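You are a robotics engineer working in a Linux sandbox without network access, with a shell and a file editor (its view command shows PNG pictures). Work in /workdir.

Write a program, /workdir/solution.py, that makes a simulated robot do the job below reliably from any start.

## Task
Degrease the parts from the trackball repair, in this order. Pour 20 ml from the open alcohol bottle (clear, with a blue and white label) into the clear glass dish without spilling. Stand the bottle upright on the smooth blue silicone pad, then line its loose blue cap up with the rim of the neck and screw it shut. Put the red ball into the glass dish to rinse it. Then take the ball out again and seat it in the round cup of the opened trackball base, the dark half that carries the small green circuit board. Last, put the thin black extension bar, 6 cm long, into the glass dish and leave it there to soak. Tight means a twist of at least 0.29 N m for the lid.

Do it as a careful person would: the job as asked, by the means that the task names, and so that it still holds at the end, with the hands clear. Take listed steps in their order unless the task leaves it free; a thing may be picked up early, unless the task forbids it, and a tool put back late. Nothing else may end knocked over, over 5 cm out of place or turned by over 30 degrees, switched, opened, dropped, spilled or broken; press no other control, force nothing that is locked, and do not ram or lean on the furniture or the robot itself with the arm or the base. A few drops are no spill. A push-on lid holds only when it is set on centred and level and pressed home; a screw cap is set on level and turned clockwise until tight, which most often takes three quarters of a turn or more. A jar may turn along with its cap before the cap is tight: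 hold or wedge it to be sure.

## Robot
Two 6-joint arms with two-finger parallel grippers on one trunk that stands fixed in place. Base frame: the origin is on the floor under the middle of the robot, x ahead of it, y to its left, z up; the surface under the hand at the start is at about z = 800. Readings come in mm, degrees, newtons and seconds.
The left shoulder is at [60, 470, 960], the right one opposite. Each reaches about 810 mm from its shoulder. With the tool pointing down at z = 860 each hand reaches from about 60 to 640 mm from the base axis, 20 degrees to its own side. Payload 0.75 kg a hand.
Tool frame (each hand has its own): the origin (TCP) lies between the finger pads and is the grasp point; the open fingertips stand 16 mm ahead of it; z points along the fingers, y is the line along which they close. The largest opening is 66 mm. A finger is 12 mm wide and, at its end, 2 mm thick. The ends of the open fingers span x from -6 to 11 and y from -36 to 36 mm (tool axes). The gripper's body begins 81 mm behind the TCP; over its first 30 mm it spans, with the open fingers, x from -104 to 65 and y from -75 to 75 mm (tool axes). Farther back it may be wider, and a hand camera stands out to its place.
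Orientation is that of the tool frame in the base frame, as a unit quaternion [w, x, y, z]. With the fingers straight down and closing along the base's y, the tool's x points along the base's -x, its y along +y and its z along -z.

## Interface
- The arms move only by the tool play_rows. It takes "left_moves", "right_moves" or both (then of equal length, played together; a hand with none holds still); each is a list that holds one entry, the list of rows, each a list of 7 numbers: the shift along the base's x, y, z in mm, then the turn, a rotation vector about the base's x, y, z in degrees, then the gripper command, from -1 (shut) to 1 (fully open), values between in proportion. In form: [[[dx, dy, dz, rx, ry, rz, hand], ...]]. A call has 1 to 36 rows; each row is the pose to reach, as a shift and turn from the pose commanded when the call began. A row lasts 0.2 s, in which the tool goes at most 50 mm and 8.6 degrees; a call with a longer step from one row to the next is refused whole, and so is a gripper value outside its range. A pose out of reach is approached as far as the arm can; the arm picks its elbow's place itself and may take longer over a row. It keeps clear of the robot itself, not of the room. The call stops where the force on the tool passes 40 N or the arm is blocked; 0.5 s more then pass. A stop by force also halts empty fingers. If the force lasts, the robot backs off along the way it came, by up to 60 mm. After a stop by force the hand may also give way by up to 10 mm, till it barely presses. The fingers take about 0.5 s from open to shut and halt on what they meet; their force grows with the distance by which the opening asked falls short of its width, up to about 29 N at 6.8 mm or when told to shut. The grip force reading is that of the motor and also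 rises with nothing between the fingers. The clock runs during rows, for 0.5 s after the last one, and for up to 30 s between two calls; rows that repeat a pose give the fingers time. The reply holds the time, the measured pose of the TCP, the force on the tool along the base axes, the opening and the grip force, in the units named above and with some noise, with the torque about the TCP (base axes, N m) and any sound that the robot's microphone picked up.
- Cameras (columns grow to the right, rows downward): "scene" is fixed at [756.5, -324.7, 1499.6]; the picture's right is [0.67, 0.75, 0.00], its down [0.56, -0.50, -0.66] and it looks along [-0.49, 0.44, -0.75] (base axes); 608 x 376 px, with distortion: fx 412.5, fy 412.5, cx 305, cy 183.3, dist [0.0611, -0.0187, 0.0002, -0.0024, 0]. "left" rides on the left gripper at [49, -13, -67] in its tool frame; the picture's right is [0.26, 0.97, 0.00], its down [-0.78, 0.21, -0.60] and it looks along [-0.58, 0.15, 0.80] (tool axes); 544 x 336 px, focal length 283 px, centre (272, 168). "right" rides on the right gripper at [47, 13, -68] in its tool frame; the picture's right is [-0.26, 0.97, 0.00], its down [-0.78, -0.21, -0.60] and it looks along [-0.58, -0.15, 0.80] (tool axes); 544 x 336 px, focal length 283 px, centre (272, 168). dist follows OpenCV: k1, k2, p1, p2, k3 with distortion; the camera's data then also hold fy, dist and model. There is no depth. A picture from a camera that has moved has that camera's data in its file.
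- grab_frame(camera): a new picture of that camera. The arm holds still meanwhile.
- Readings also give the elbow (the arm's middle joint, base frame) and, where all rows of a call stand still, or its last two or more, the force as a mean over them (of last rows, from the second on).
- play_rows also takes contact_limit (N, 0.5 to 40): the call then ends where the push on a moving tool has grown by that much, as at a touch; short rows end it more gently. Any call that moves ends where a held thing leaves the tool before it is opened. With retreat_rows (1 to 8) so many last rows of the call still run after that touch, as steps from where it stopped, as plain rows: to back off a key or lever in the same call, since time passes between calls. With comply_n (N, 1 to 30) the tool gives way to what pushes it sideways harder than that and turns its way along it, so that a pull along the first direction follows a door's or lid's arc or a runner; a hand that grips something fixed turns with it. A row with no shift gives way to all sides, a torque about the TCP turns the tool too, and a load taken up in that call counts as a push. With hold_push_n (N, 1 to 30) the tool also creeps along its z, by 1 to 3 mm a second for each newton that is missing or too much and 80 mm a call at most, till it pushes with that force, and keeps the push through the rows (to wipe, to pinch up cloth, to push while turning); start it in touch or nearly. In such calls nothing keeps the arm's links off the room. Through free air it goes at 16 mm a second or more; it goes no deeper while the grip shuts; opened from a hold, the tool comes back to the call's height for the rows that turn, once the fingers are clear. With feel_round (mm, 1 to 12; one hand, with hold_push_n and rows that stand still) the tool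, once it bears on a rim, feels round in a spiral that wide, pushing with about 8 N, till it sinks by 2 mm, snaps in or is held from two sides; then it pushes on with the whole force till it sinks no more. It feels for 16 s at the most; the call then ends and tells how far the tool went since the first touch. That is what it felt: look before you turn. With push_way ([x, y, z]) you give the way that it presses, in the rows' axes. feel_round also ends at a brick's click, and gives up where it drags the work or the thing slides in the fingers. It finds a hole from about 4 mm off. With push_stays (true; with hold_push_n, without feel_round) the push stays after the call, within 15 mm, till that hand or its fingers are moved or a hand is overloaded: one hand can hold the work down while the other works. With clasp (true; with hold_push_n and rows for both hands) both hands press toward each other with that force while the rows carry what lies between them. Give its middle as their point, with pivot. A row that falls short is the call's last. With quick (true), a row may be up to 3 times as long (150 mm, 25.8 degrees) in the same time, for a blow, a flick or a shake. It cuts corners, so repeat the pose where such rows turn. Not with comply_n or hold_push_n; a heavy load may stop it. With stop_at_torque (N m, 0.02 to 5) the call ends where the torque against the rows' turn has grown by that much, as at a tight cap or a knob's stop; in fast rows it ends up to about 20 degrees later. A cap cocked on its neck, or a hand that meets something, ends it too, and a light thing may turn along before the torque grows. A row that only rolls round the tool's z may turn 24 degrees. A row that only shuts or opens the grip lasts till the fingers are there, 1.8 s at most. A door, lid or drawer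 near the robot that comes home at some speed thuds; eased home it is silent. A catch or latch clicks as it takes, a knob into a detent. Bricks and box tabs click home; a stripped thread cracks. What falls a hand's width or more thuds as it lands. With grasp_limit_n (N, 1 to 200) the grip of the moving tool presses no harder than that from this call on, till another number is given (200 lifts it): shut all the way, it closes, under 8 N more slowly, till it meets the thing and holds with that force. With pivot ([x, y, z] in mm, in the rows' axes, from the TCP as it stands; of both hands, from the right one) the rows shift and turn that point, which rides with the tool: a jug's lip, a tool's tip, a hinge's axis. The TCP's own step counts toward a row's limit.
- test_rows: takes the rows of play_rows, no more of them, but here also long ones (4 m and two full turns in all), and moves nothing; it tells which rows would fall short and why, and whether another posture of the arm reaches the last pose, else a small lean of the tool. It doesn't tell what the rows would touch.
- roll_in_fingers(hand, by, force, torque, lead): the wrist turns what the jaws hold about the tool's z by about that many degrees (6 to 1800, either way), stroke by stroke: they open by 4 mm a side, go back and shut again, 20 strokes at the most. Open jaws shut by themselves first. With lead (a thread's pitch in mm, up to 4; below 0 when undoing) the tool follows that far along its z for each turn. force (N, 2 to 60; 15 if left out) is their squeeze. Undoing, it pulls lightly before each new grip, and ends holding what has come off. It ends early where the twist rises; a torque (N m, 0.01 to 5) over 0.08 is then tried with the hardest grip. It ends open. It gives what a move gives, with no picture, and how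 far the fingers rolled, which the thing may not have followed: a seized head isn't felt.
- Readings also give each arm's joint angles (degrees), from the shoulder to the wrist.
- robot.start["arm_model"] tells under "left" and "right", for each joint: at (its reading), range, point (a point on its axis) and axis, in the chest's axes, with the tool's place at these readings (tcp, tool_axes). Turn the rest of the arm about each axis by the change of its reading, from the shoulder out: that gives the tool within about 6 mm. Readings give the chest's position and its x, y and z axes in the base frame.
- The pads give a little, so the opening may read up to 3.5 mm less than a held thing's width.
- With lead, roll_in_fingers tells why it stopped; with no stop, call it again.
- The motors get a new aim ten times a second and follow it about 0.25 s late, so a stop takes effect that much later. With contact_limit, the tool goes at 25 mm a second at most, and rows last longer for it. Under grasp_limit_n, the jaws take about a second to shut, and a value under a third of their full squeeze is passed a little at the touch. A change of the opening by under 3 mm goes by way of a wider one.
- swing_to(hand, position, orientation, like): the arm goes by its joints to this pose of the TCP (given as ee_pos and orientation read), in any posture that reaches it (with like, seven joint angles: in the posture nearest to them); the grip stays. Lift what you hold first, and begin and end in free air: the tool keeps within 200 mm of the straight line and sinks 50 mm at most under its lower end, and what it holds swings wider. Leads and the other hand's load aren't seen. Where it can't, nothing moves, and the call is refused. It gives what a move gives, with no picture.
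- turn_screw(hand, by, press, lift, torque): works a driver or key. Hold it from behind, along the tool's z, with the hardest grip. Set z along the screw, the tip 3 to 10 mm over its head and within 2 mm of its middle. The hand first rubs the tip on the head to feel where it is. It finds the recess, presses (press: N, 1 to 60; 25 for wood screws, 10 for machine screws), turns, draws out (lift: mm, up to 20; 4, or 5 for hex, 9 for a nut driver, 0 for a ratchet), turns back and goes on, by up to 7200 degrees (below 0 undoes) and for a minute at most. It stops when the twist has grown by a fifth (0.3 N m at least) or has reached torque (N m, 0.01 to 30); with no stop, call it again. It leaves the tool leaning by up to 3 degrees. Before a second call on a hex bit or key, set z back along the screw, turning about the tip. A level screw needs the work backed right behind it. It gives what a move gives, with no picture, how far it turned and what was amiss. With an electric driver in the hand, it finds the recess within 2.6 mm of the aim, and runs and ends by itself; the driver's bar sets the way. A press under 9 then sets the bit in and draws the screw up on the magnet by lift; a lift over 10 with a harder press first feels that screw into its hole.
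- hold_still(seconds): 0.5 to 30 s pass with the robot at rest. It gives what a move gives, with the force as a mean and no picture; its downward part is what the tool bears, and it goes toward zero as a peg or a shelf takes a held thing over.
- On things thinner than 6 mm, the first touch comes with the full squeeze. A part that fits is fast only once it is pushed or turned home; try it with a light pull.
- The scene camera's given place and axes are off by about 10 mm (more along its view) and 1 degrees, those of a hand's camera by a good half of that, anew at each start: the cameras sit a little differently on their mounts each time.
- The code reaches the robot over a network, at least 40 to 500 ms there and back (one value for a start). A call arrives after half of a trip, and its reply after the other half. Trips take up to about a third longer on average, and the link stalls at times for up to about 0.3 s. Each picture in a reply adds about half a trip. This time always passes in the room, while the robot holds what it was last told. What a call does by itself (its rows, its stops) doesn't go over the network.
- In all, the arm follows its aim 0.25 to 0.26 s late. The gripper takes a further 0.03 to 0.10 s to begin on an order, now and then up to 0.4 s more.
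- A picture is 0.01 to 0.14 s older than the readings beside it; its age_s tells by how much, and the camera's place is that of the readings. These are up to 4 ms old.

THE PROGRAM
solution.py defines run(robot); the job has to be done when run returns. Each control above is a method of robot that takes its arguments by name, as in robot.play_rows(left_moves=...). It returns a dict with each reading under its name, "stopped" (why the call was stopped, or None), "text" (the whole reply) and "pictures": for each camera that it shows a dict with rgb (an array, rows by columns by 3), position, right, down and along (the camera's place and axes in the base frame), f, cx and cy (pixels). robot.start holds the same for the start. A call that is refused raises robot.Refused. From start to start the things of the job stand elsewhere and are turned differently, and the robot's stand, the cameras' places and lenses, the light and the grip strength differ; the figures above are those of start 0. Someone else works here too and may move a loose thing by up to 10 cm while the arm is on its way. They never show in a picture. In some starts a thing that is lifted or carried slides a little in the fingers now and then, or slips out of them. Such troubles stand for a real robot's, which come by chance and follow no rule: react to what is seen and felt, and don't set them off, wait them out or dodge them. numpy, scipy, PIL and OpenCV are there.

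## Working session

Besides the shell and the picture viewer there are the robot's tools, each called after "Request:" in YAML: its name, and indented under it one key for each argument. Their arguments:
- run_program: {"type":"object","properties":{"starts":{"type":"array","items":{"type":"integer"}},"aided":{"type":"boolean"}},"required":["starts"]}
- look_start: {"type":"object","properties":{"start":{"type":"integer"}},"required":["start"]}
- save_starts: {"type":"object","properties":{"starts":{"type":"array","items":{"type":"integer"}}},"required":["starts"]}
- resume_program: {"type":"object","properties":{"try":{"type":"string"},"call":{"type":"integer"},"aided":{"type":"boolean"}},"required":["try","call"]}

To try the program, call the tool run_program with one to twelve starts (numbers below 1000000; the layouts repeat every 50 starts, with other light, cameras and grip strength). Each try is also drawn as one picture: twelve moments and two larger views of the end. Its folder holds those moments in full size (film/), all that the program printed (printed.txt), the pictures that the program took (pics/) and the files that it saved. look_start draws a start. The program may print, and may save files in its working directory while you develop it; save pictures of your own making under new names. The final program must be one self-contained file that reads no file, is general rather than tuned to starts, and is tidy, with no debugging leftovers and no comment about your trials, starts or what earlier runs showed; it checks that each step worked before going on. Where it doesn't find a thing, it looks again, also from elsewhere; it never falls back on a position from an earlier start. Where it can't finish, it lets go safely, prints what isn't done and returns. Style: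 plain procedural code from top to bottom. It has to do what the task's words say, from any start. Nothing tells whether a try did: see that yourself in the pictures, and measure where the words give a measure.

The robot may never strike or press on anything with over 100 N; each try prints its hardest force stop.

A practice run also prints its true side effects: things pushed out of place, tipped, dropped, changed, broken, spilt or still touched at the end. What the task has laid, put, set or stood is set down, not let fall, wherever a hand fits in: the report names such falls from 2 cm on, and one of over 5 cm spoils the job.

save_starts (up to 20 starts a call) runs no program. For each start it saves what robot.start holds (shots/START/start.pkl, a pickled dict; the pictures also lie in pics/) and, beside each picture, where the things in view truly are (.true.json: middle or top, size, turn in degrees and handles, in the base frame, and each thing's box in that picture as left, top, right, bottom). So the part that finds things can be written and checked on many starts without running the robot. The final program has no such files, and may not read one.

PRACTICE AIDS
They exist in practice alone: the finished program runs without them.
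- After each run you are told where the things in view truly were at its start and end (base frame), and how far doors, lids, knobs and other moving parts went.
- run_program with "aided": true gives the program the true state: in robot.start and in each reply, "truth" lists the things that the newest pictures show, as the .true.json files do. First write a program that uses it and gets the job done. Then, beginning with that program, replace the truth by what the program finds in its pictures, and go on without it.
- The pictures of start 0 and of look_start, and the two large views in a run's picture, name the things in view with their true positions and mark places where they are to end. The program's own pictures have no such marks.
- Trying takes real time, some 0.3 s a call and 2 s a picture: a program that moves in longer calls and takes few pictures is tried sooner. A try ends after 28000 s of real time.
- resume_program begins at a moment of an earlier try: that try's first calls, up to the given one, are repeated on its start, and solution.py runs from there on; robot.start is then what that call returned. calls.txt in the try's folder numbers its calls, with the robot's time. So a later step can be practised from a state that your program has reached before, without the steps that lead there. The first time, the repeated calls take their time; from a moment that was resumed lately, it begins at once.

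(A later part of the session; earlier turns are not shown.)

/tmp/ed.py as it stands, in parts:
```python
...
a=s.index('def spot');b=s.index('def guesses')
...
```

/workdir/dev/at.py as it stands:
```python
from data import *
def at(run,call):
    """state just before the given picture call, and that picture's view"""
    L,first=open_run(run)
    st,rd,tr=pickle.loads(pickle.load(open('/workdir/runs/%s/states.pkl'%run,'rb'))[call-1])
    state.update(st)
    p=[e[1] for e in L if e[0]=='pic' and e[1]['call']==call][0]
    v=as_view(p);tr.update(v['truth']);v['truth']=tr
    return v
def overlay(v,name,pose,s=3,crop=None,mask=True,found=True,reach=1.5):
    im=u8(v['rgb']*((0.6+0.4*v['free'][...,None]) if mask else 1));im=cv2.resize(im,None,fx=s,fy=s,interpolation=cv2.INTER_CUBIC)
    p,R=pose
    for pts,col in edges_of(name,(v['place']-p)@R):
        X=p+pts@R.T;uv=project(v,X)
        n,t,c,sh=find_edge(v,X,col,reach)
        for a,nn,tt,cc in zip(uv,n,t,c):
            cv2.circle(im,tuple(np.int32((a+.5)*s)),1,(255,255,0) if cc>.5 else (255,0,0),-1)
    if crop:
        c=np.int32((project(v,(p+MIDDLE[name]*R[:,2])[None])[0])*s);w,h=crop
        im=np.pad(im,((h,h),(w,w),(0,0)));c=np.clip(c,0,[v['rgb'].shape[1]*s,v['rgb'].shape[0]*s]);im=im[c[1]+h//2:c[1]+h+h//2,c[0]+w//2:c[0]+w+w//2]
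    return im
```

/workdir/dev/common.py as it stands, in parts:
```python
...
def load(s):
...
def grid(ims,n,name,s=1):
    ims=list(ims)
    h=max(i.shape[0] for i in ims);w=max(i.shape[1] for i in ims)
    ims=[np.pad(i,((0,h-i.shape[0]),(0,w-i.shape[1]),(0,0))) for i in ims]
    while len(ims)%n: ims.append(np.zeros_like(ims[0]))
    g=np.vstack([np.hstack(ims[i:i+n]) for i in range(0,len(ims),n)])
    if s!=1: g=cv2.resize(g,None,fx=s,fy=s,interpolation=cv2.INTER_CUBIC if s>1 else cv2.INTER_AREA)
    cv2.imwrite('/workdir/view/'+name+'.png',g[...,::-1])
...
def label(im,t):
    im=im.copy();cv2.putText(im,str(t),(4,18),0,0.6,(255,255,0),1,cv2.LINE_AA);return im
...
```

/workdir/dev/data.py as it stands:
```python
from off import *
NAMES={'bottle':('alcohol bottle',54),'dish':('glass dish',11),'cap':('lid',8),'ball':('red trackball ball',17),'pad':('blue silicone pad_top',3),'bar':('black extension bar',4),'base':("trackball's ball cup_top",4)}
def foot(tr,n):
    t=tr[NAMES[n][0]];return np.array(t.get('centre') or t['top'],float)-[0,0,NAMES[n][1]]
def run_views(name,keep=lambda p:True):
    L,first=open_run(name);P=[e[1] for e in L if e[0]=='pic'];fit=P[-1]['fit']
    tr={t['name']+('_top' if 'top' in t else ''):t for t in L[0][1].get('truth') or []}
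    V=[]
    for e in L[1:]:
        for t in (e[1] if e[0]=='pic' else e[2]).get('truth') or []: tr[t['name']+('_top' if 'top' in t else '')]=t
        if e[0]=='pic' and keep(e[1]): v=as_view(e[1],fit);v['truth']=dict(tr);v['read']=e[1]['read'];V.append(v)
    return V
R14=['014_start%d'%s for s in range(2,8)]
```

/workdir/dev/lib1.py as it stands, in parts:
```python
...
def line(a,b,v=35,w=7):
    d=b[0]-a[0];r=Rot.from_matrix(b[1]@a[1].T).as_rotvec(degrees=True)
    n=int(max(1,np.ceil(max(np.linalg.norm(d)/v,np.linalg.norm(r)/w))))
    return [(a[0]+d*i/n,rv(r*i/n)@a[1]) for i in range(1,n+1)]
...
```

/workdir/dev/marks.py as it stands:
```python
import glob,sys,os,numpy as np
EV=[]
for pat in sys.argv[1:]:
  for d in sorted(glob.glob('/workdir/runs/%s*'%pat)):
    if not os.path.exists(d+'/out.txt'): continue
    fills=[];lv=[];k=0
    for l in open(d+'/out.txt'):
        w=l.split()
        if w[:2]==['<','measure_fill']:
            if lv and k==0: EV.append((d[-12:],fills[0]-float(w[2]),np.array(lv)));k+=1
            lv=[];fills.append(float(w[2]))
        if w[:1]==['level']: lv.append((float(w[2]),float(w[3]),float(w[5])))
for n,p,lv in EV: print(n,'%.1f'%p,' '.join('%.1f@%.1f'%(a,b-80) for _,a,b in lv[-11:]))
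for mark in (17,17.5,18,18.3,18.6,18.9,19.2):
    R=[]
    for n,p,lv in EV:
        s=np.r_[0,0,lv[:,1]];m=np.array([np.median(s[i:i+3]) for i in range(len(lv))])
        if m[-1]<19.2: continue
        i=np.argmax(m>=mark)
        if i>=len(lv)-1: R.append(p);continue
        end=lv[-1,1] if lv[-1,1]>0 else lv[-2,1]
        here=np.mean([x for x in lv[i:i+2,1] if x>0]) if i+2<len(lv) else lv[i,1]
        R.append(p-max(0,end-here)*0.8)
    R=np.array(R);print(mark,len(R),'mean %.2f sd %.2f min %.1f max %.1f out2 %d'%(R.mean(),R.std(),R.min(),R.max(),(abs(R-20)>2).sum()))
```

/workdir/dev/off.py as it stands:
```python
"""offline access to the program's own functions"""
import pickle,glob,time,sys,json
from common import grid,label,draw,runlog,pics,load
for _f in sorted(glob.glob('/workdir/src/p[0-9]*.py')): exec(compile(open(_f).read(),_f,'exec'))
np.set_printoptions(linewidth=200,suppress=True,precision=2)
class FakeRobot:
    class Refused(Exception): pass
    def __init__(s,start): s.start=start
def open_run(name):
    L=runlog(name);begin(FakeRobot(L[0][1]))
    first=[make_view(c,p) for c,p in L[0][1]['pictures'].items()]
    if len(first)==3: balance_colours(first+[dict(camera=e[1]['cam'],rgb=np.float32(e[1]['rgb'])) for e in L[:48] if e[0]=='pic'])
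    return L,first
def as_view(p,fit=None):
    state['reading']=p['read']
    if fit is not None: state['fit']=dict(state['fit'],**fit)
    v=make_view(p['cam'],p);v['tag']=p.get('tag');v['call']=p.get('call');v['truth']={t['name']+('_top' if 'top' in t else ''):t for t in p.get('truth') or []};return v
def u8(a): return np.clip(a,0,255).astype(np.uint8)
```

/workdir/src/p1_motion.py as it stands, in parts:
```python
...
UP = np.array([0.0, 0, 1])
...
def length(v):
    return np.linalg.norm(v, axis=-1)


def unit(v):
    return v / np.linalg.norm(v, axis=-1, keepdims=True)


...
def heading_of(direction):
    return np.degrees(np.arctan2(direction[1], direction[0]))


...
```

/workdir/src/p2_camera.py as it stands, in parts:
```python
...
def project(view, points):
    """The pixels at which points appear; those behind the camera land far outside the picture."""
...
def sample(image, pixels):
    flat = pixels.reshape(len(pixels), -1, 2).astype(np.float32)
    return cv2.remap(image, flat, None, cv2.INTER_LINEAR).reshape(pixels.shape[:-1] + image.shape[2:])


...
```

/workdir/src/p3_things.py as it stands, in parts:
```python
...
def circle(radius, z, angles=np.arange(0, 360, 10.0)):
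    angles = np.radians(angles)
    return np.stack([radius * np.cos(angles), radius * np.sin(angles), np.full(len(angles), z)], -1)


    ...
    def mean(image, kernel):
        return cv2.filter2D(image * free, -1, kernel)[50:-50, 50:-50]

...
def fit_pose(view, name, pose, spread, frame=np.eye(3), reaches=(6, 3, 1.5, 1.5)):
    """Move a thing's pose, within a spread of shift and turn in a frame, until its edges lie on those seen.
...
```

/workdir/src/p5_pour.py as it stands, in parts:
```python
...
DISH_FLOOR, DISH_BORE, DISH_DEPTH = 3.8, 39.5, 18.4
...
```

```bash
cd /workdir/dev; python3 s.py 034 | cut -c1-250 | grep -v "^== .*done" ; python3 marks.py 034 | head -12
```

```text
   moved: 52 measure_fill glass dish [-40  34   0]; 53 measure_fill glass dish [-28  24   0]; 348 carry trackball base [-4  3  0]
   moved: 311 carry trackball base [1 3 0]
   moved: 324 carry trackball base [2 4 0]
   moved: 324 carry trackball base [0 3 0]
034_start212 20.5 14.5@3.0 14.7@3.0 18.1@3.2 18.1@3.2 18.6@3.4 18.1@3.5 18.1@3.8 17.6@4.0 18.6@4.1 18.9@4.4 21.1@4.4
034_start215 23.3 15.2@2.5 14.7@3.0 14.5@3.0 16.7@3.3 16.2@3.3 15.7@3.8 16.2@3.8 16.4@3.8 18.6@3.8 21.6@4.4 22.5@4.4
034_start221 19.4 6.9@2.0 8.8@2.1 6.9@2.3 6.1@2.3 10.0@2.8 11.0@2.7 11.8@2.7 15.7@2.9 17.6@2.9 19.1@3.3 19.9@3.3
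034_start223 22.4 12.7@2.2 15.7@2.3 16.7@2.5 16.7@2.7 16.2@2.7 16.7@2.8 16.2@2.8 18.1@3.1 14.7@3.5 20.6@3.6 22.1@3.9
034_start224 20.2 17.4@2.7 14.0@3.0 13.7@3.1 0.0@3.4 14.2@3.5 15.2@3.7 14.2@3.7 14.2@3.8 15.2@3.8 23.3@4.6 22.1@4.4
034_start228 21.1 6.4@1.3 4.4@1.9 7.4@1.9 6.9@1.9 9.6@1.9 12.7@1.9 16.2@2.1 16.2@2.9 18.6@2.8 19.1@3.1 20.6@3.1
034_start229 20.8 0.0@1.4 0.0@1.6 9.3@2.0 8.3@2.0 9.6@2.0 11.3@2.1 14.7@2.2 18.1@2.4 17.2@2.9 19.6@2.9 19.6@3.3
034_start230 20.2 5.1@1.8 8.8@2.1 12.3@2.1 13.5@2.2 13.7@2.3 11.8@2.5 16.2@2.5 17.2@2.7 17.6@2.8 19.1@3.1 19.4@3.2
034_start231 19.1 11.8@2.2 10.8@2.4 12.5@2.4 16.9@2.5 16.2@2.7 16.2@2.7 17.2@3.0 17.4@3.1 18.6@3.1 20.1@3.4 19.4@3.4
034_start233 19.1 5.4@1.7 11.8@1.7 14.2@1.8 13.2@1.8 15.7@2.2 16.7@2.2 17.4@2.3 16.2@2.3 18.6@2.8 20.1@2.8 19.6@2.9
034_start234 19.7 5.4@1.3 0.0@1.3 7.4@1.9 10.5@1.9 10.3@2.0 12.5@2.0 15.2@2.5 16.7@2.5 17.2@2.5 18.9@2.6 19.4@3.0
034_start236 20.2 11.3@2.8 12.5@2.8 11.0@3.0 16.9@3.2 16.2@3.5 17.9@3.5 18.6@3.5 18.4@3.9 19.1@4.0 18.6@4.0 19.9@4.3
```

```bash
cd /workdir/dev; cat > tr2.py <<'E'
from off import *
for r in sys.argv[1:]:
    L,_=open_run(r);print(r)
    for k,e in enumerate(L):
        if e[0]=='pic' and e[1]['tag']=='dish_fill':
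            rd=e[1]['read'];print(e[1]['call'],rd['time_s'],rd['right_joint angles'],rd['right_ee_pos'], L[k-1][2]['right_joint angles'][5] if L[k-1][0]=='play_rows' else '')
E
python3 tr2.py 034_start215 034_start223; cat dl.py | head -50
```

```text
034_start215
95 236.5 [45.3, 42.1, 0.0, 65.1, 0.8, 87.1, 10.3] [397.2, -124.7, 860.6] 87.1
97 238.7 [45.3, 42.2, 0.0, 65.0, 0.9, 87.3, 10.2] [396.7, -124.7, 860.1] 87.3
99 241.0 [45.3, 42.3, 0.0, 64.9, 0.9, 87.4, 10.2] [397.1, -124.6, 860.2] 87.4
101 243.1 [45.3, 42.3, 0.0, 64.8, 0.9, 87.7, 10.2] [396.7, -125.6, 860.7] 87.7
103 245.1 [45.3, 42.3, 0.0, 64.8, 0.9, 87.7, 10.2] [396.7, -125.6, 860.5] 87.7
105 247.2 [45.3, 42.4, 0.0, 64.8, 0.9, 87.7, 10.2] [396.5, -125.9, 859.9] 87.7
107 249.3 [45.3, 42.4, 0.0, 64.9, 0.8, 87.8, 10.2] [396.0, -126.4, 859.6] 87.8
109 251.3 [45.3, 42.4, 0.0, 64.9, 0.8, 87.9, 10.2] [396.0, -126.5, 859.4] 87.9
111 253.4 [45.3, 42.4, 0.0, 65.0, 0.8, 87.9, 10.2] [395.8, -126.8, 859.0] 87.9
113 255.5 [45.3, 42.4, 0.0, 65.0, 0.8, 88.3, 10.2] [394.6, -128.0, 859.2] 88.3
115 257.6 [45.3, 42.5, 0.0, 65.0, 0.8, 88.3, 10.2] [394.6, -128.0, 859.1] 88.3
117 259.6 [45.3, 42.5, 0.0, 65.0, 0.9, 88.6, 10.1] [393.7, -128.3, 859.2] 88.6
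119 261.8 [45.3, 42.5, 0.0, 65.0, 0.9, 88.6, 10.1] [393.6, -128.5, 859.1] 88.6
121 264.0 [45.3, 42.5, 0.0, 64.9, 0.9, 89.1, 10.1] [392.8, -129.5, 859.5] 89.1
123 266.1 [45.3, 42.5, 0.0, 64.9, 0.9, 89.1, 10.1] [392.7, -129.5, 859.4] 89.1
125 268.2 [45.3, 42.5, 0.0, 64.9, 0.9, 89.1, 10.1] [392.6, -129.6, 859.3] 89.1
127 270.3 [45.3, 42.6, 0.0, 65.0, 0.9, 89.1, 10.1] [392.5, -129.8, 859.1] 89.1
129 272.4 [45.3, 42.6, 0.0, 65.0, 0.9, 89.6, 10.1] [391.5, -131.2, 859.3] 89.6
131 274.6 [45.3, 42.6, 0.0, 65.0, 0.9, 89.6, 10.1] [391.4, -131.2, 859.2] 89.6
034_start223
98 221.8 [48.4, 44.5, 0.0, 60.4, -3.2, 86.9, 10.8] [401.2, -101.8, 859.6] 86.9
100 223.4 [48.4, 44.7, 0.0, 60.0, -3.2, 87.5, 10.8] [401.0, -102.1, 859.7] 87.5
102 225.0 [48.4, 44.8, 0.0, 60.0, -3.2, 87.5, 10.8] [401.1, -102.0, 859.6] 87.5
104 226.7 [48.4, 44.8, 0.0, 59.9, -3.2, 87.8, 10.8] [400.6, -103.0, 859.8] 87.8
106 228.4 [48.4, 44.8, 0.0, 59.9, -3.2, 87.8, 10.8] [400.7, -102.9, 859.8] 87.8
108 229.9 [48.4, 44.9, 0.0, 59.9, -3.2, 87.8, 10.8] [400.7, -102.9, 859.7] 87.8
110 231.6 [48.4, 44.9, 0.0, 59.8, -3.2, 88.1, 10.8] [400.2, -103.5, 859.8] 88.1
112 233.3 [48.4, 44.9, 0.0, 59.8, -3.2, 88.1, 10.8] [400.2, -103.5, 859.7] 88.1
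114 234.8 [48.4, 44.9, 0.0, 59.8, -3.2, 88.4, 10.8] [399.3, -104.0, 859.7] 88.4
116 236.5 [48.4, 45.0, 0.0, 59.8, -3.2, 88.4, 10.8] [399.3, -104.1, 859.6] 88.4
118 238.1 [48.4, 45.0, 0.0, 59.8, -3.2, 88.5, 10.8] [399.1, -104.4, 859.4] 88.5
120 239.7 [48.4, 45.0, 0.0, 59.8, -3.2, 88.5, 10.8] [399.1, -104.6, 859.2] 88.5
122 241.3 [48.4, 45.0, 0.0, 59.8, -3.2, 88.8, 10.8] [398.7, -105.5, 859.3] 88.8
124 243.0 [48.4, 45.0, 0.0, 59.8, -3.2, 89.1, 10.8] [398.1, -106.0, 859.3] 89.1
126 244.6 [48.4, 45.1, 0.0, 59.8, -3.3, 89.1, 10.8] [398.0, -106.1, 859.2] 89.1
128 246.2 [48.4, 45.1, 0.0, 59.8, -3.3, 89.4, 10.8] [397.1, -107.2, 859.4] 89.4
"""collect observer pictures of all pours -> /tmp/dl.pkl"""
from at import *
import re,os
D=pickle.load(open('/tmp/dl.pkl','rb')) if os.path.exists('/tmp/dl.pkl') else {}
for d in sorted(glob.glob('/workdir/runs/0[12]*')):
    r=d.split('/')[-1]
    if r<'019' or r in D: continue
    L,_=open_run(r);S=pickle.load(open(d+'/states.pkl','rb'));T=open(d+'/out.txt').read().split('\n')
    P={e[1]['call']:e[1] for e in L if e[0]=='pic'};pours=[];fill0=None;fill=None
    for i,l in enumerate(T):
        if l.startswith('< measure_fill'):
            fill=float(l.split()[2]);fill0=fill0 or fill
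            if pours and pours[-1]['after'] is None: pours[-1]['after']=fill0-fill
        if re.match(r'> \d+ \S+ tip_out',l): pours.append(dict(before=fill0-fill,after=None,views=[]))
        if l.startswith('< watch_tilt'):
            c=int(T[i-1].split()[1]);st,rd,tr=pickle.loads(S[c]);state.update(st);v=as_view(P[c])
            v['rgb']=u8(v['rgb']);v['free']=v['free'].astype(np.uint8);v.update(t=P[c]['read']['time_s'],tilt=float(l.split()[2]),kin=float(l.split()[4]),dish=st['things']['dish'],bottle=held_pose('right'));v.pop('truth');pours[-1]['views'].append(v)
    D[r]=[p for p in pours if p['views']]
pickle.dump(D,open('/tmp/dl.pkl','wb'))
def ready(v): return dict(v,rgb=np.float32(v['rgb']),free=np.float32(v['free']))
```

```bash
cd /workdir/dev; rm -f /tmp/dishds.pkl; python3 dishds.py 03 | cut -c1-300; cat at.py; cat > dv.py <<'E'
from at import *
D=pickle.load(open('/tmp/dishds.pkl','rb'))
ims=[]
for key,idx in [(('034_start224',0),[0,-12,-11,-9,-3,-1]),(('034_start215',0),[0,-12,-8,-5,-3,-1])]:
    d=D[key]
    for i in idx:
        v=d['V'][i];c=project(v,d['dish']+10*UP).astype(int)
        im=v['rgb'][c[1]-50:c[1]+50,c[0]-66:c[0]+66]
        im=cv2.resize(im,None,fx=4,fy=4,interpolation=cv2.INTER_CUBIC)
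        ims.append(label(im.copy(),'%s %d %.1f'%(key[0],i,d['lv'][i][2] if i else 0)))
from PIL import Image
Image.fromarray(np.vstack([np.hstack(ims[k:k+3]) for k in range(0,12,3)])).save('/workdir/view/a.png')
E
python3 dv.py
```

```text
37 {'name': 'glass dish', 'centre': [341.0, -85.0, 811.0], 'size': [86.0, 86.0, 22.0], 'yaw': 174.0, 'tilt': 0, 'foot_top_z': [800.0, 822.0]}
from data import *
def at(run,call):
    """state just before the given picture call, and that picture's view"""
    L,first=open_run(run)
    st,rd,tr=pickle.loads(pickle.load(open('/workdir/runs/%s/states.pkl'%run,'rb'))[call-1])
    state.update(st)
    p=[e[1] for e in L if e[0]=='pic' and e[1]['call']==call][0]
    v=as_view(p);tr.update(v['truth']);v['truth']=tr
    return v
def overlay(v,name,pose,s=3,crop=None,mask=True,found=True,reach=1.5):
    im=u8(v['rgb']*((0.6+0.4*v['free'][...,None]) if mask else 1));im=cv2.resize(im,None,fx=s,fy=s,interpolation=cv2.INTER_CUBIC)
    p,R=pose
    for pts,col in edges_of(name,(v['place']-p)@R):
        X=p+pts@R.T;uv=project(v,X)
        n,t,c,sh=find_edge(v,X,col,reach)
        for a,nn,tt,cc in zip(uv,n,t,c):
            cv2.circle(im,tuple(np.int32((a+.5)*s)),1,(255,255,0) if cc>.5 else (255,0,0),-1)
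    if crop:
        c=np.int32((project(v,(p+MIDDLE[name]*R[:,2])[None])[0])*s);w,h=crop
        im=np.pad(im,((h,h),(w,w),(0,0)));c=np.clip(c,0,[v['rgb'].shape[1]*s,v['rgb'].shape[0]*s]);im=im[c[1]+h//2:c[1]+h+h//2,c[0]+w//2:c[0]+w+w//2]
    return im
```

View /workdir/view/a.png

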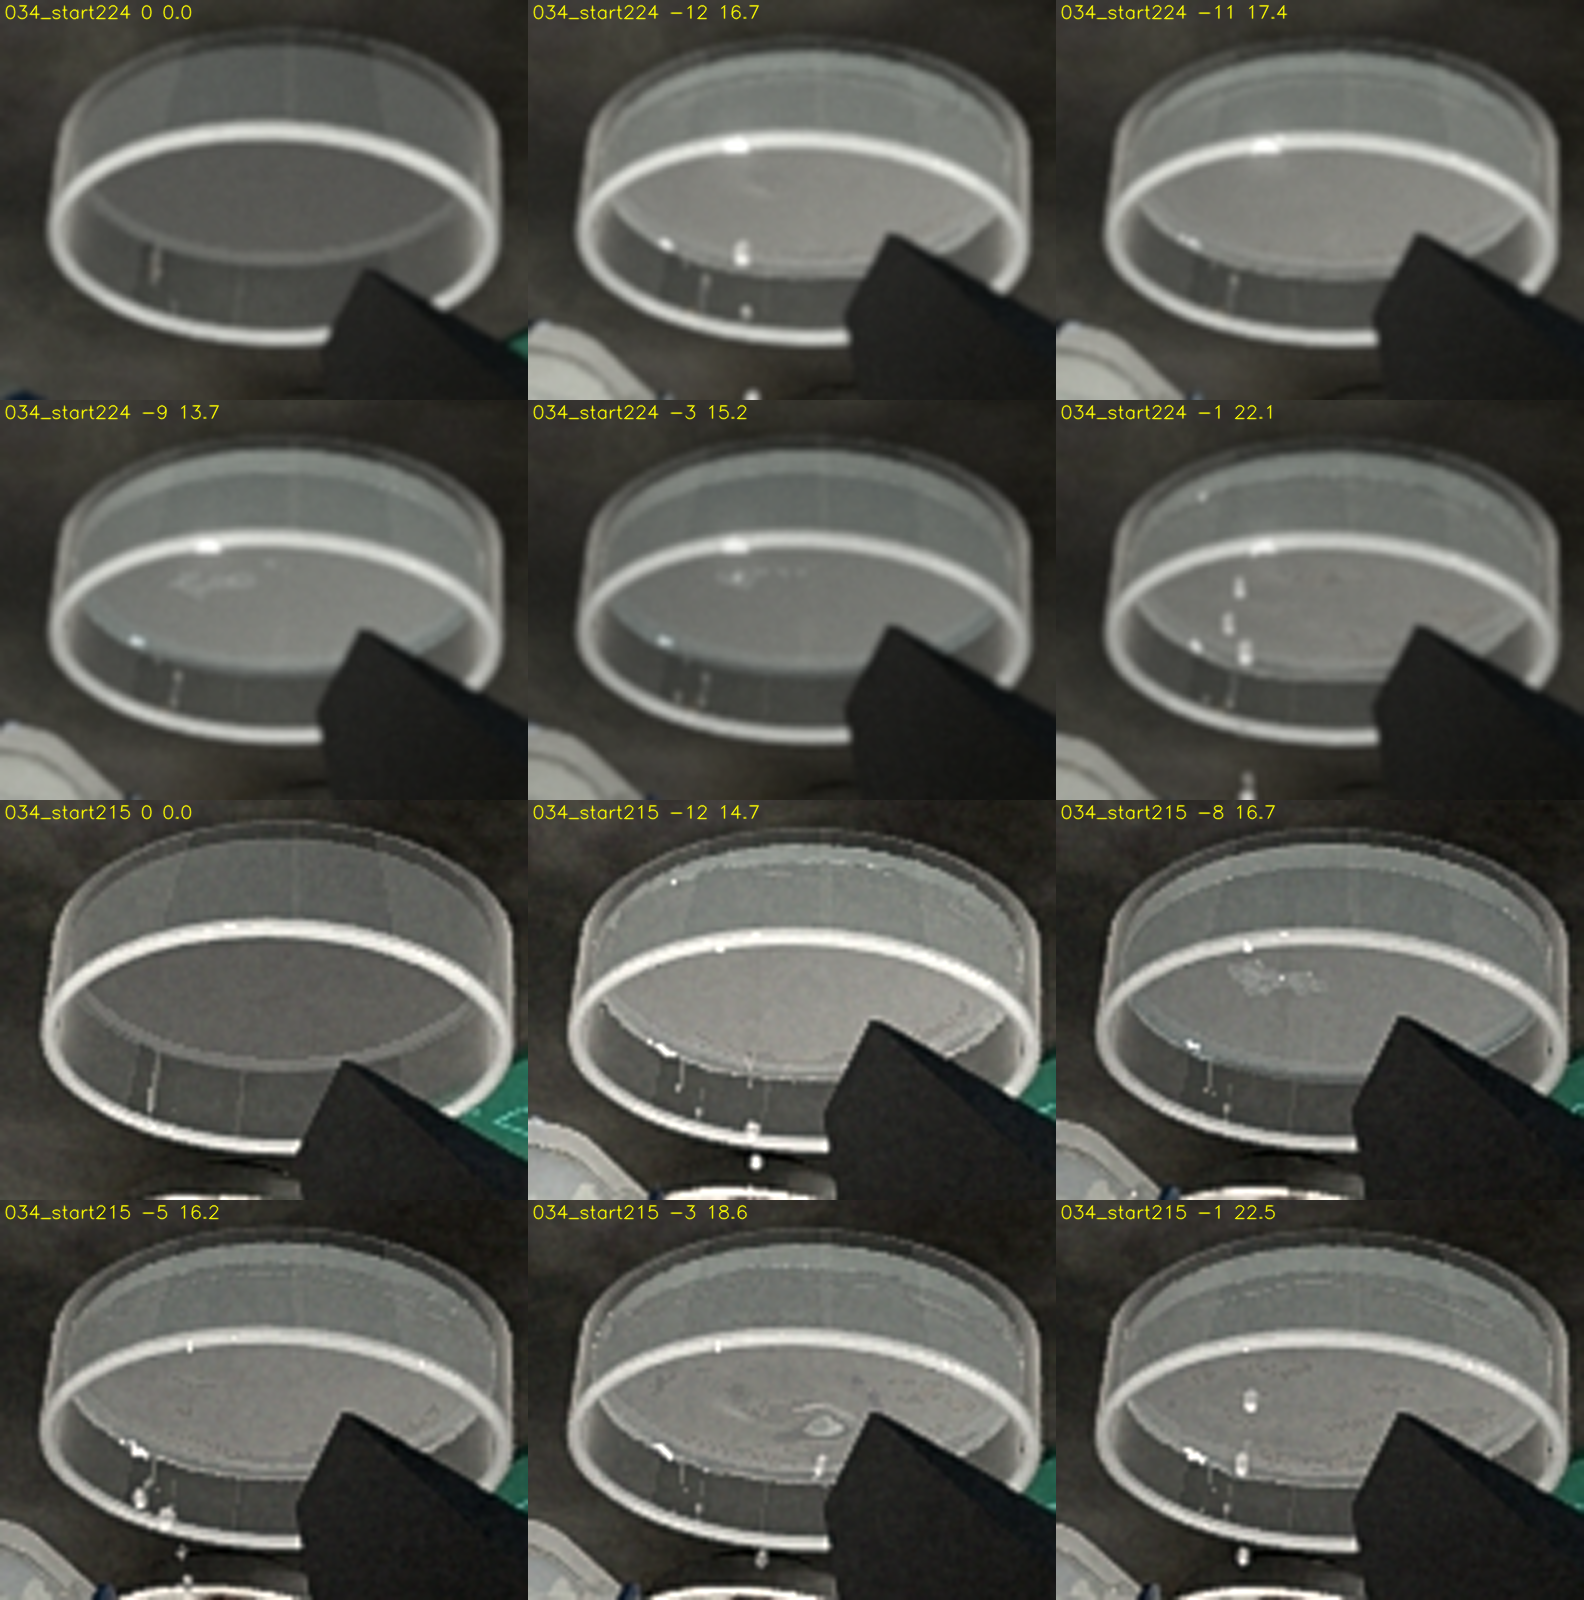

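```bash
cd /workdir/dev; cat > dv2.py <<'E'
from at import *
import matplotlib;matplotlib.use('Agg');import matplotlib.pyplot as plt
D=pickle.load(open('/tmp/dishds.pkl','rb'))
fig,ax=plt.subplots(4,2,figsize=(16,13))
H=np.arange(-3,27,.1)
for row,key in enumerate([('034_start224',0),('034_start215',0),('033_start127',0),('034_start212',0)]):
    d=D[key];n=len(d['V'])
    for j,i in enumerate([0,3,n-12,n-11,n-9,n-7,n-5,n-3,n-1]):
        v=dict(d['V'][i]);v['rgb']=np.float32(v['rgb']);v['free']=np.float32(v['free'])
        (dish,_),s,_=fit_pose(v,'dish',(d['dish'],np.eye(3)),[3,3,3,0,0,0],reaches=(4,2,1.5))
        for col,arc in enumerate([180+np.arange(-40,41,1.),np.arange(-25,11,1.)]):
            a=heading_of(dish-v['place'])+arc
            w=np.log(sample(v['rgb'],project(v,dish+np.array([circle(DISH_BORE,h,a) for h in H]))).mean(2)+10)
            ax[row,col].plot(H,np.median(w,1)+.05*j,label='%.1f'%d['lv'][i-1][2] if i else 'empty')
    ax[row,0].set_title('%s %.1f'%(key[0],d['poured']));ax[row,1].legend(fontsize=7)
    print(key,length(dish-v['place']),np.degrees(np.arcsin(unit(v['place']-dish)[2])))
for a in ax.ravel(): a.grid();a.set_xticks(range(-2,27,2))
plt.tight_layout();plt.savefig('/workdir/view/a.png',dpi=90)
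E
python3 dv2.py
```

```text
Traceback (most recent call last):
  File "/workdir/dev/dv2.py", line 2, in <module>
    import matplotlib;matplotlib.use('Agg');import matplotlib.pyplot as plt
    ^^^^^^^^^^^^^^^^^
ModuleNotFoundError: No module named 'matplotlib'
```

View /workdir/view/a.png

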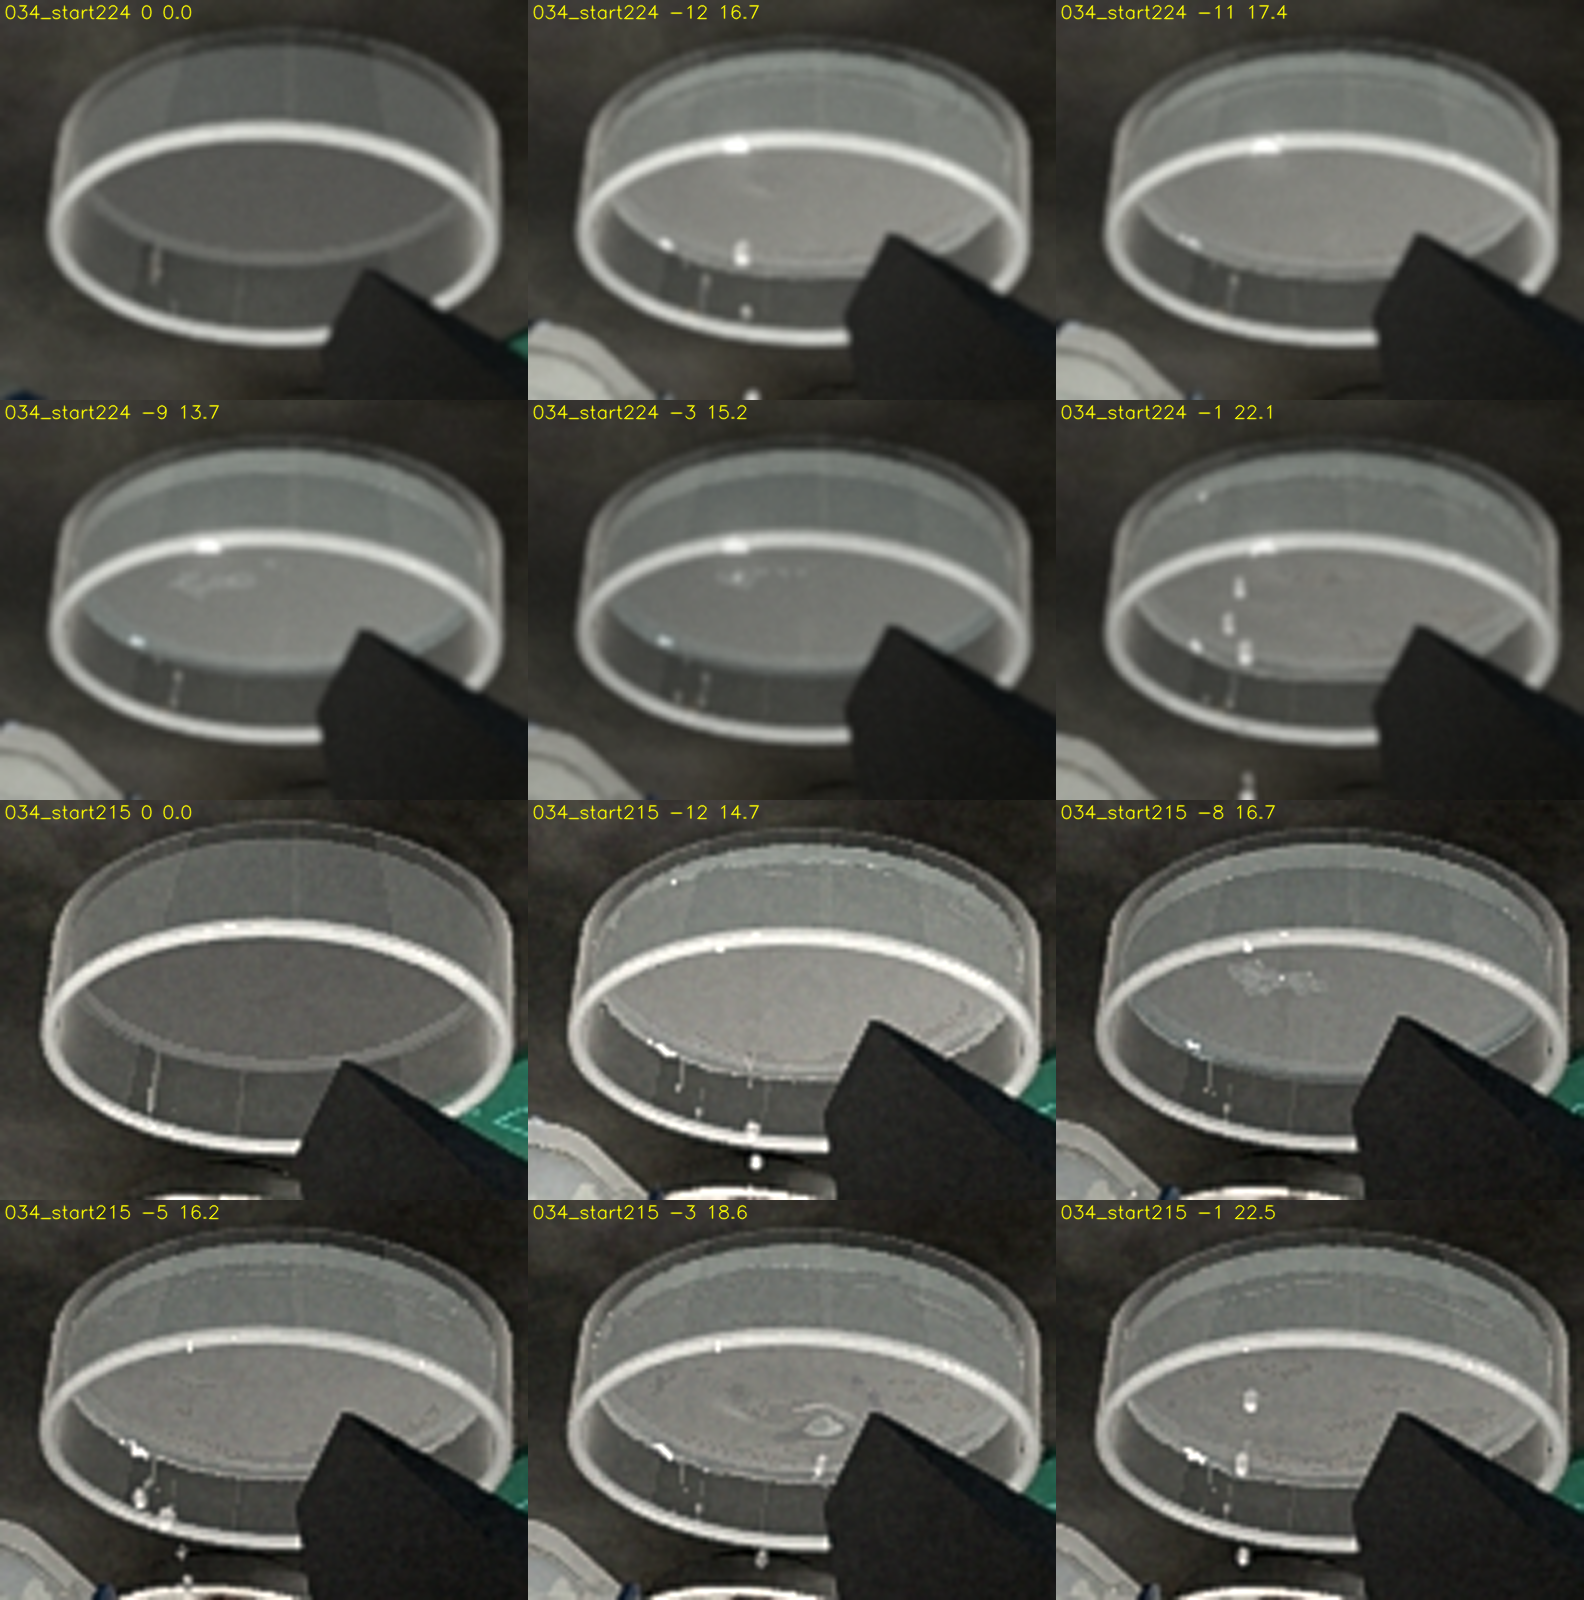

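```bash
cd /workdir/dev; cat > pl.py <<'E'
import numpy as np,cv2
from PIL import Image
def plot(x,ys,labels=(),title='',W=640,H=300):
    im=np.full((H,W,3),255,np.uint8);lo=min(y.min() for y in ys);hi=max(y.max() for y in ys)
    X=lambda a:(a-x[0])/(x[-1]-x[0])*(W-60)+5;Y=lambda y:H-15-(y-lo)/(hi-lo)*(H-30)
    for t in range(int(np.ceil(x[0])),int(x[-1])+1):
        cv2.line(im,(int(X(t)),10),(int(X(t)),H-12),(225,225,225));cv2.putText(im,str(t),(int(X(t))-4,H-2),0,.35,(0,0,0))
    for j,y in enumerate(ys):
        c=tuple(int(v) for v in cv2.applyColorMap(np.uint8([[j*255/max(len(ys)-1,1)]]),cv2.COLORMAP_TURBO)[0,0,::-1]*.85)
        cv2.polylines(im,[np.int32(np.c_[X(x),Y(y)]*16)],False,c,1,cv2.LINE_AA,4)
        if j<len(labels): cv2.putText(im,labels[j],(W-52,H-20-14*j),0,.4,c)
    cv2.putText(im,title,(10,12),0,.45,(0,0,0));return im
def save(ims,n):
    ims=ims+[ims[0]*0]*(-len(ims)%n)
    Image.fromarray(np.vstack([np.hstack(ims[k:k+n]) for k in range(0,len(ims),n)])).save('/workdir/view/a.png')
E
cat > dv2.py <<'E'
from at import *
from pl import *
D=pickle.load(open('/tmp/dishds.pkl','rb'))
H=np.arange(-2,15,.1);ims=[]
for row,key in enumerate([('034_start224',0),('034_start215',0),('033_start127',0)]):
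    d=D[key];n=len(d['V']);ys=[[],[]];lab=[]
    for j,i in enumerate([0,3,n-12,n-11,n-9,n-7,n-5,n-3,n-1]):
        v=dict(d['V'][i]);v['rgb']=np.float32(v['rgb']);v['free']=np.float32(v['free'])
        (dish,_),s,_=fit_pose(v,'dish',(d['dish'],np.eye(3)),[3,3,3,0,0,0],reaches=(4,2,1.5))
        for col,arc in enumerate([180+np.arange(-40,41,1.),np.arange(-25,11,1.)]):
            a=heading_of(dish-v['place'])+arc
            w=np.log(sample(v['rgb'],project(v,dish+np.array([circle(DISH_BORE,h,a) for h in H]))).mean(2)+10)
            ys[col].append(np.median(w,1)+.05*j)
        lab.append('%.1f'%d['lv'][i-1][2] if i else 'empty')
    ims+=[plot(H,y,lab,'%s %.1f'%(key[0],d['poured'])) for y in ys]
    print(key,length(dish-v['place']),np.degrees(np.arcsin(unit(v['place']-dish)[2])))
save(ims,2)
E
python3 dv2.py
```

```text
('034_start224', 0) 244.20312909619275 31.58837204209188
('034_start215', 0) 229.72264563024478 31.56348571287301
('033_start127', 0) 234.04922006985146 32.26091350088875
```

View /workdir/view/a.png

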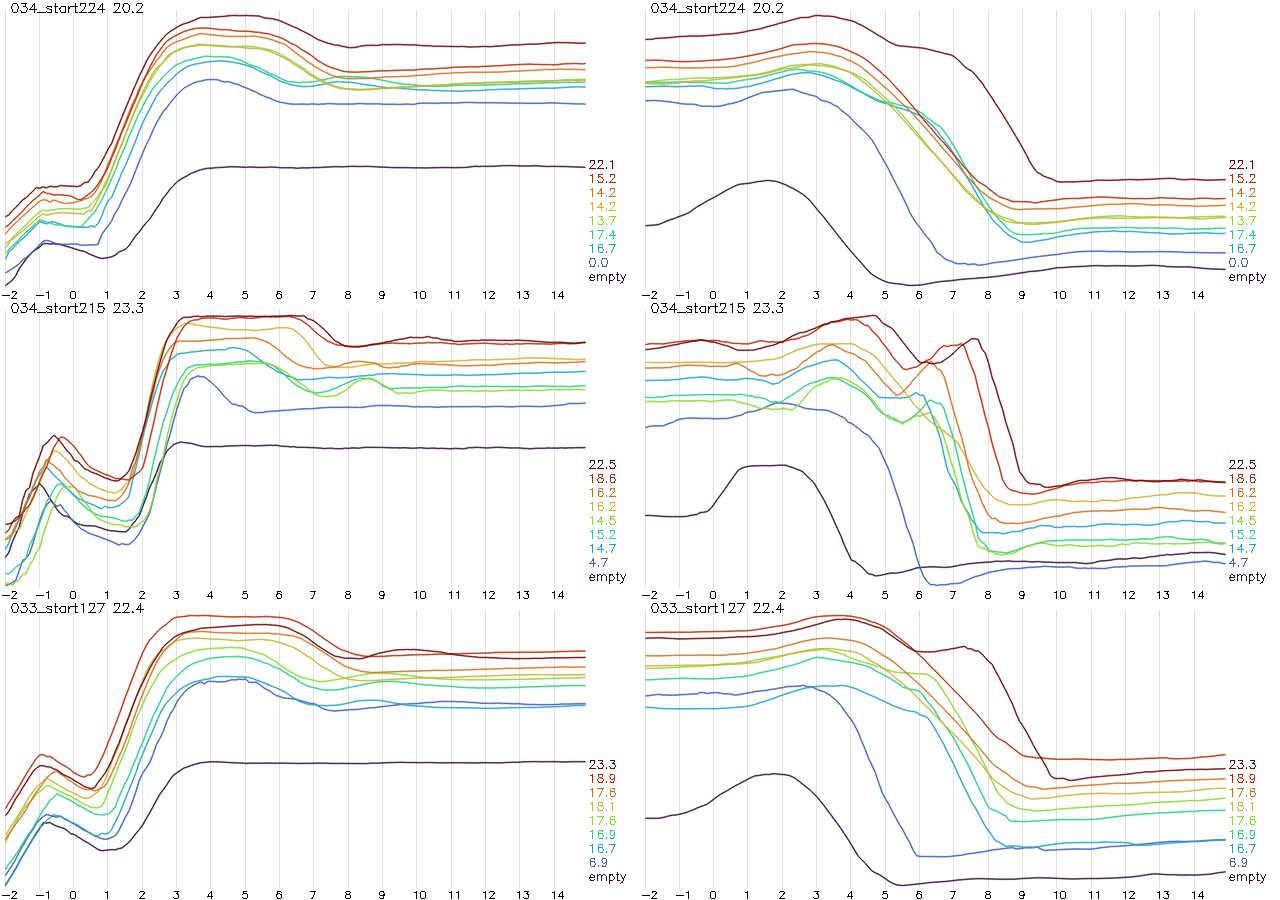

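```bash
cd /workdir/dev; cat > dv3.py <<'E'
from at import *
import os
H=np.arange(-1,27,.1)
if not os.path.exists('/tmp/walls.pkl') or len(sys.argv)>1:
    D=pickle.load(open('/tmp/dishds.pkl','rb'));W={}
    for key,d in D.items():
        ws=[]
        for v in d['V']:
            dish=d['dish']+UP*0;a=heading_of(dish-v['place'])+np.arange(-60,11,2.)
            ws.append(sample(np.float32(v['rgb']),project(v,dish+np.array([circle(DISH_BORE,h,a) for h in H]))))
        W[key]=(d['poured'],d['lv'],np.array(ws))
    pickle.dump(W,open('/tmp/walls.pkl','wb'))
W=pickle.load(open('/tmp/walls.pkl','rb'))
A=np.pi*DISH_BORE**2/1000
def est(rgb,mode,lo=4.5,sig=5,ch=slice(0,3)):
    wall=np.log(rgb[...,ch].mean(2)+10);high=H>17;low=(H<11.9)&(H>lo)
    wall=wall[:,wall[high].max(0)>np.percentile(wall[high].max(0),75)-.3]
    rim=H[high][gaussian_filter1d(np.median(wall,1),12,order=2,mode='nearest')[high].argmin()]
    if mode=='grad': lv=H[low][gaussian_filter1d(wall,4,axis=0,order=1)[low].argmin(0)]
    if mode=='curv': lv=H[low][gaussian_filter1d(wall-wall.mean(0),sig,axis=0,order=2)[low].argmax(0)]
    if mode=='curvm': lv=H[low][[gaussian_filter1d(np.median(wall-wall.mean(0),1),sig,order=2)[low].argmax()]]
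    if mode=='thr':
        dark=np.median(wall[(H>11)&(H<15)],0);br=np.median(wall[(H>0)&(H<3)],0)
        g=(gaussian_filter1d(wall,2,axis=0)-dark)/np.maximum(br-dark,.05)
        lv=H[H<12][::-1][(g[H<12][::-1]>sig).argmax(0)]
    ok=abs(lv-np.median(lv))<.8
    return (lv[ok].mean() if ok.any() else np.median(lv))-rim,ok.mean()
if __name__=='__main__':
  for mode,sig,ch in [('grad',4,slice(0,3)),('grad',4,slice(2,3)),('curv',4,slice(0,3)),('curv',7,slice(0,3)),('curv',10,slice(0,3)),('curv',7,slice(2,3)),('curvm',7,slice(0,3)),('thr',.15,slice(0,3)),('thr',.25,slice(0,3)),('thr',.25,slice(2,3)),('thr',.35,slice(2,3))]:
    E=[];E0=[];drop=[]
    for key,(p,lv,ws) in W.items():
        z0=est(ws[0],mode,1.5,sig,ch)[0];z=np.array([est(w,mode,4.5,sig,ch)[0] for w in ws[1:]])
        E.append(A*z[-1]-p);E0.append(A*(z[-1]-z0)-p);t=A*z[-9:];drop+=list(np.maximum.accumulate(t)-t)
    E=np.array(E);E0=np.array(E0)
    print(mode,sig,ch.start,'abs %.2f sd %.2f | vs empty %.2f sd %.2f | half sd %.2f| drop rms %.2f max %.1f'%(np.mean(E)/A,np.std(E),np.mean(E0),np.std(E0),np.std((E+E0)/2),np.sqrt(np.mean(np.square(drop))),max(drop)))
E
python3 dv3.py 1
```

```text
grad 4 0 abs -18.32 sd 0.93 | vs empty 1.86 sd 1.04 | half sd 0.95| drop rms 0.96 max 6.1
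grad 4 2 abs -18.32 sd 0.93 | vs empty 1.89 sd 1.03 | half sd 0.95| drop rms 0.96 max 5.9
curv 4 0 abs -17.48 sd 1.54 | vs empty 1.72 sd 1.07 | half sd 1.20| drop rms 0.67 max 4.0
curv 7 0 abs -17.33 sd 1.31 | vs empty 1.73 sd 0.97 | half sd 1.03| drop rms 0.63 max 4.1
curv 10 0 abs -17.14 sd 1.18 | vs empty 1.74 sd 0.94 | half sd 0.96| drop rms 0.60 max 3.9
curv 7 2 abs -17.33 sd 1.29 | vs empty 1.73 sd 0.94 | half sd 1.01| drop rms 0.64 max 3.8
curvm 7 0 abs -17.34 sd 1.26 | vs empty 2.00 sd 1.02 | half sd 1.03| drop rms 0.65 max 4.4
thr 0.15 0 abs -17.87 sd 1.26 | vs empty 2.17 sd 1.00 | half sd 1.04| drop rms 0.61 max 4.2
thr 0.25 0 abs -18.06 sd 1.04 | vs empty 2.02 sd 0.95 | half sd 0.92| drop rms 0.62 max 4.3
thr 0.25 2 abs -18.05 sd 1.04 | vs empty 2.05 sd 0.93 | half sd 0.91| drop rms 0.60 max 4.3
thr 0.35 2 abs -18.22 sd 0.97 | vs empty 1.95 sd 0.98 | half sd 0.92| drop rms 0.70 max 3.7
```

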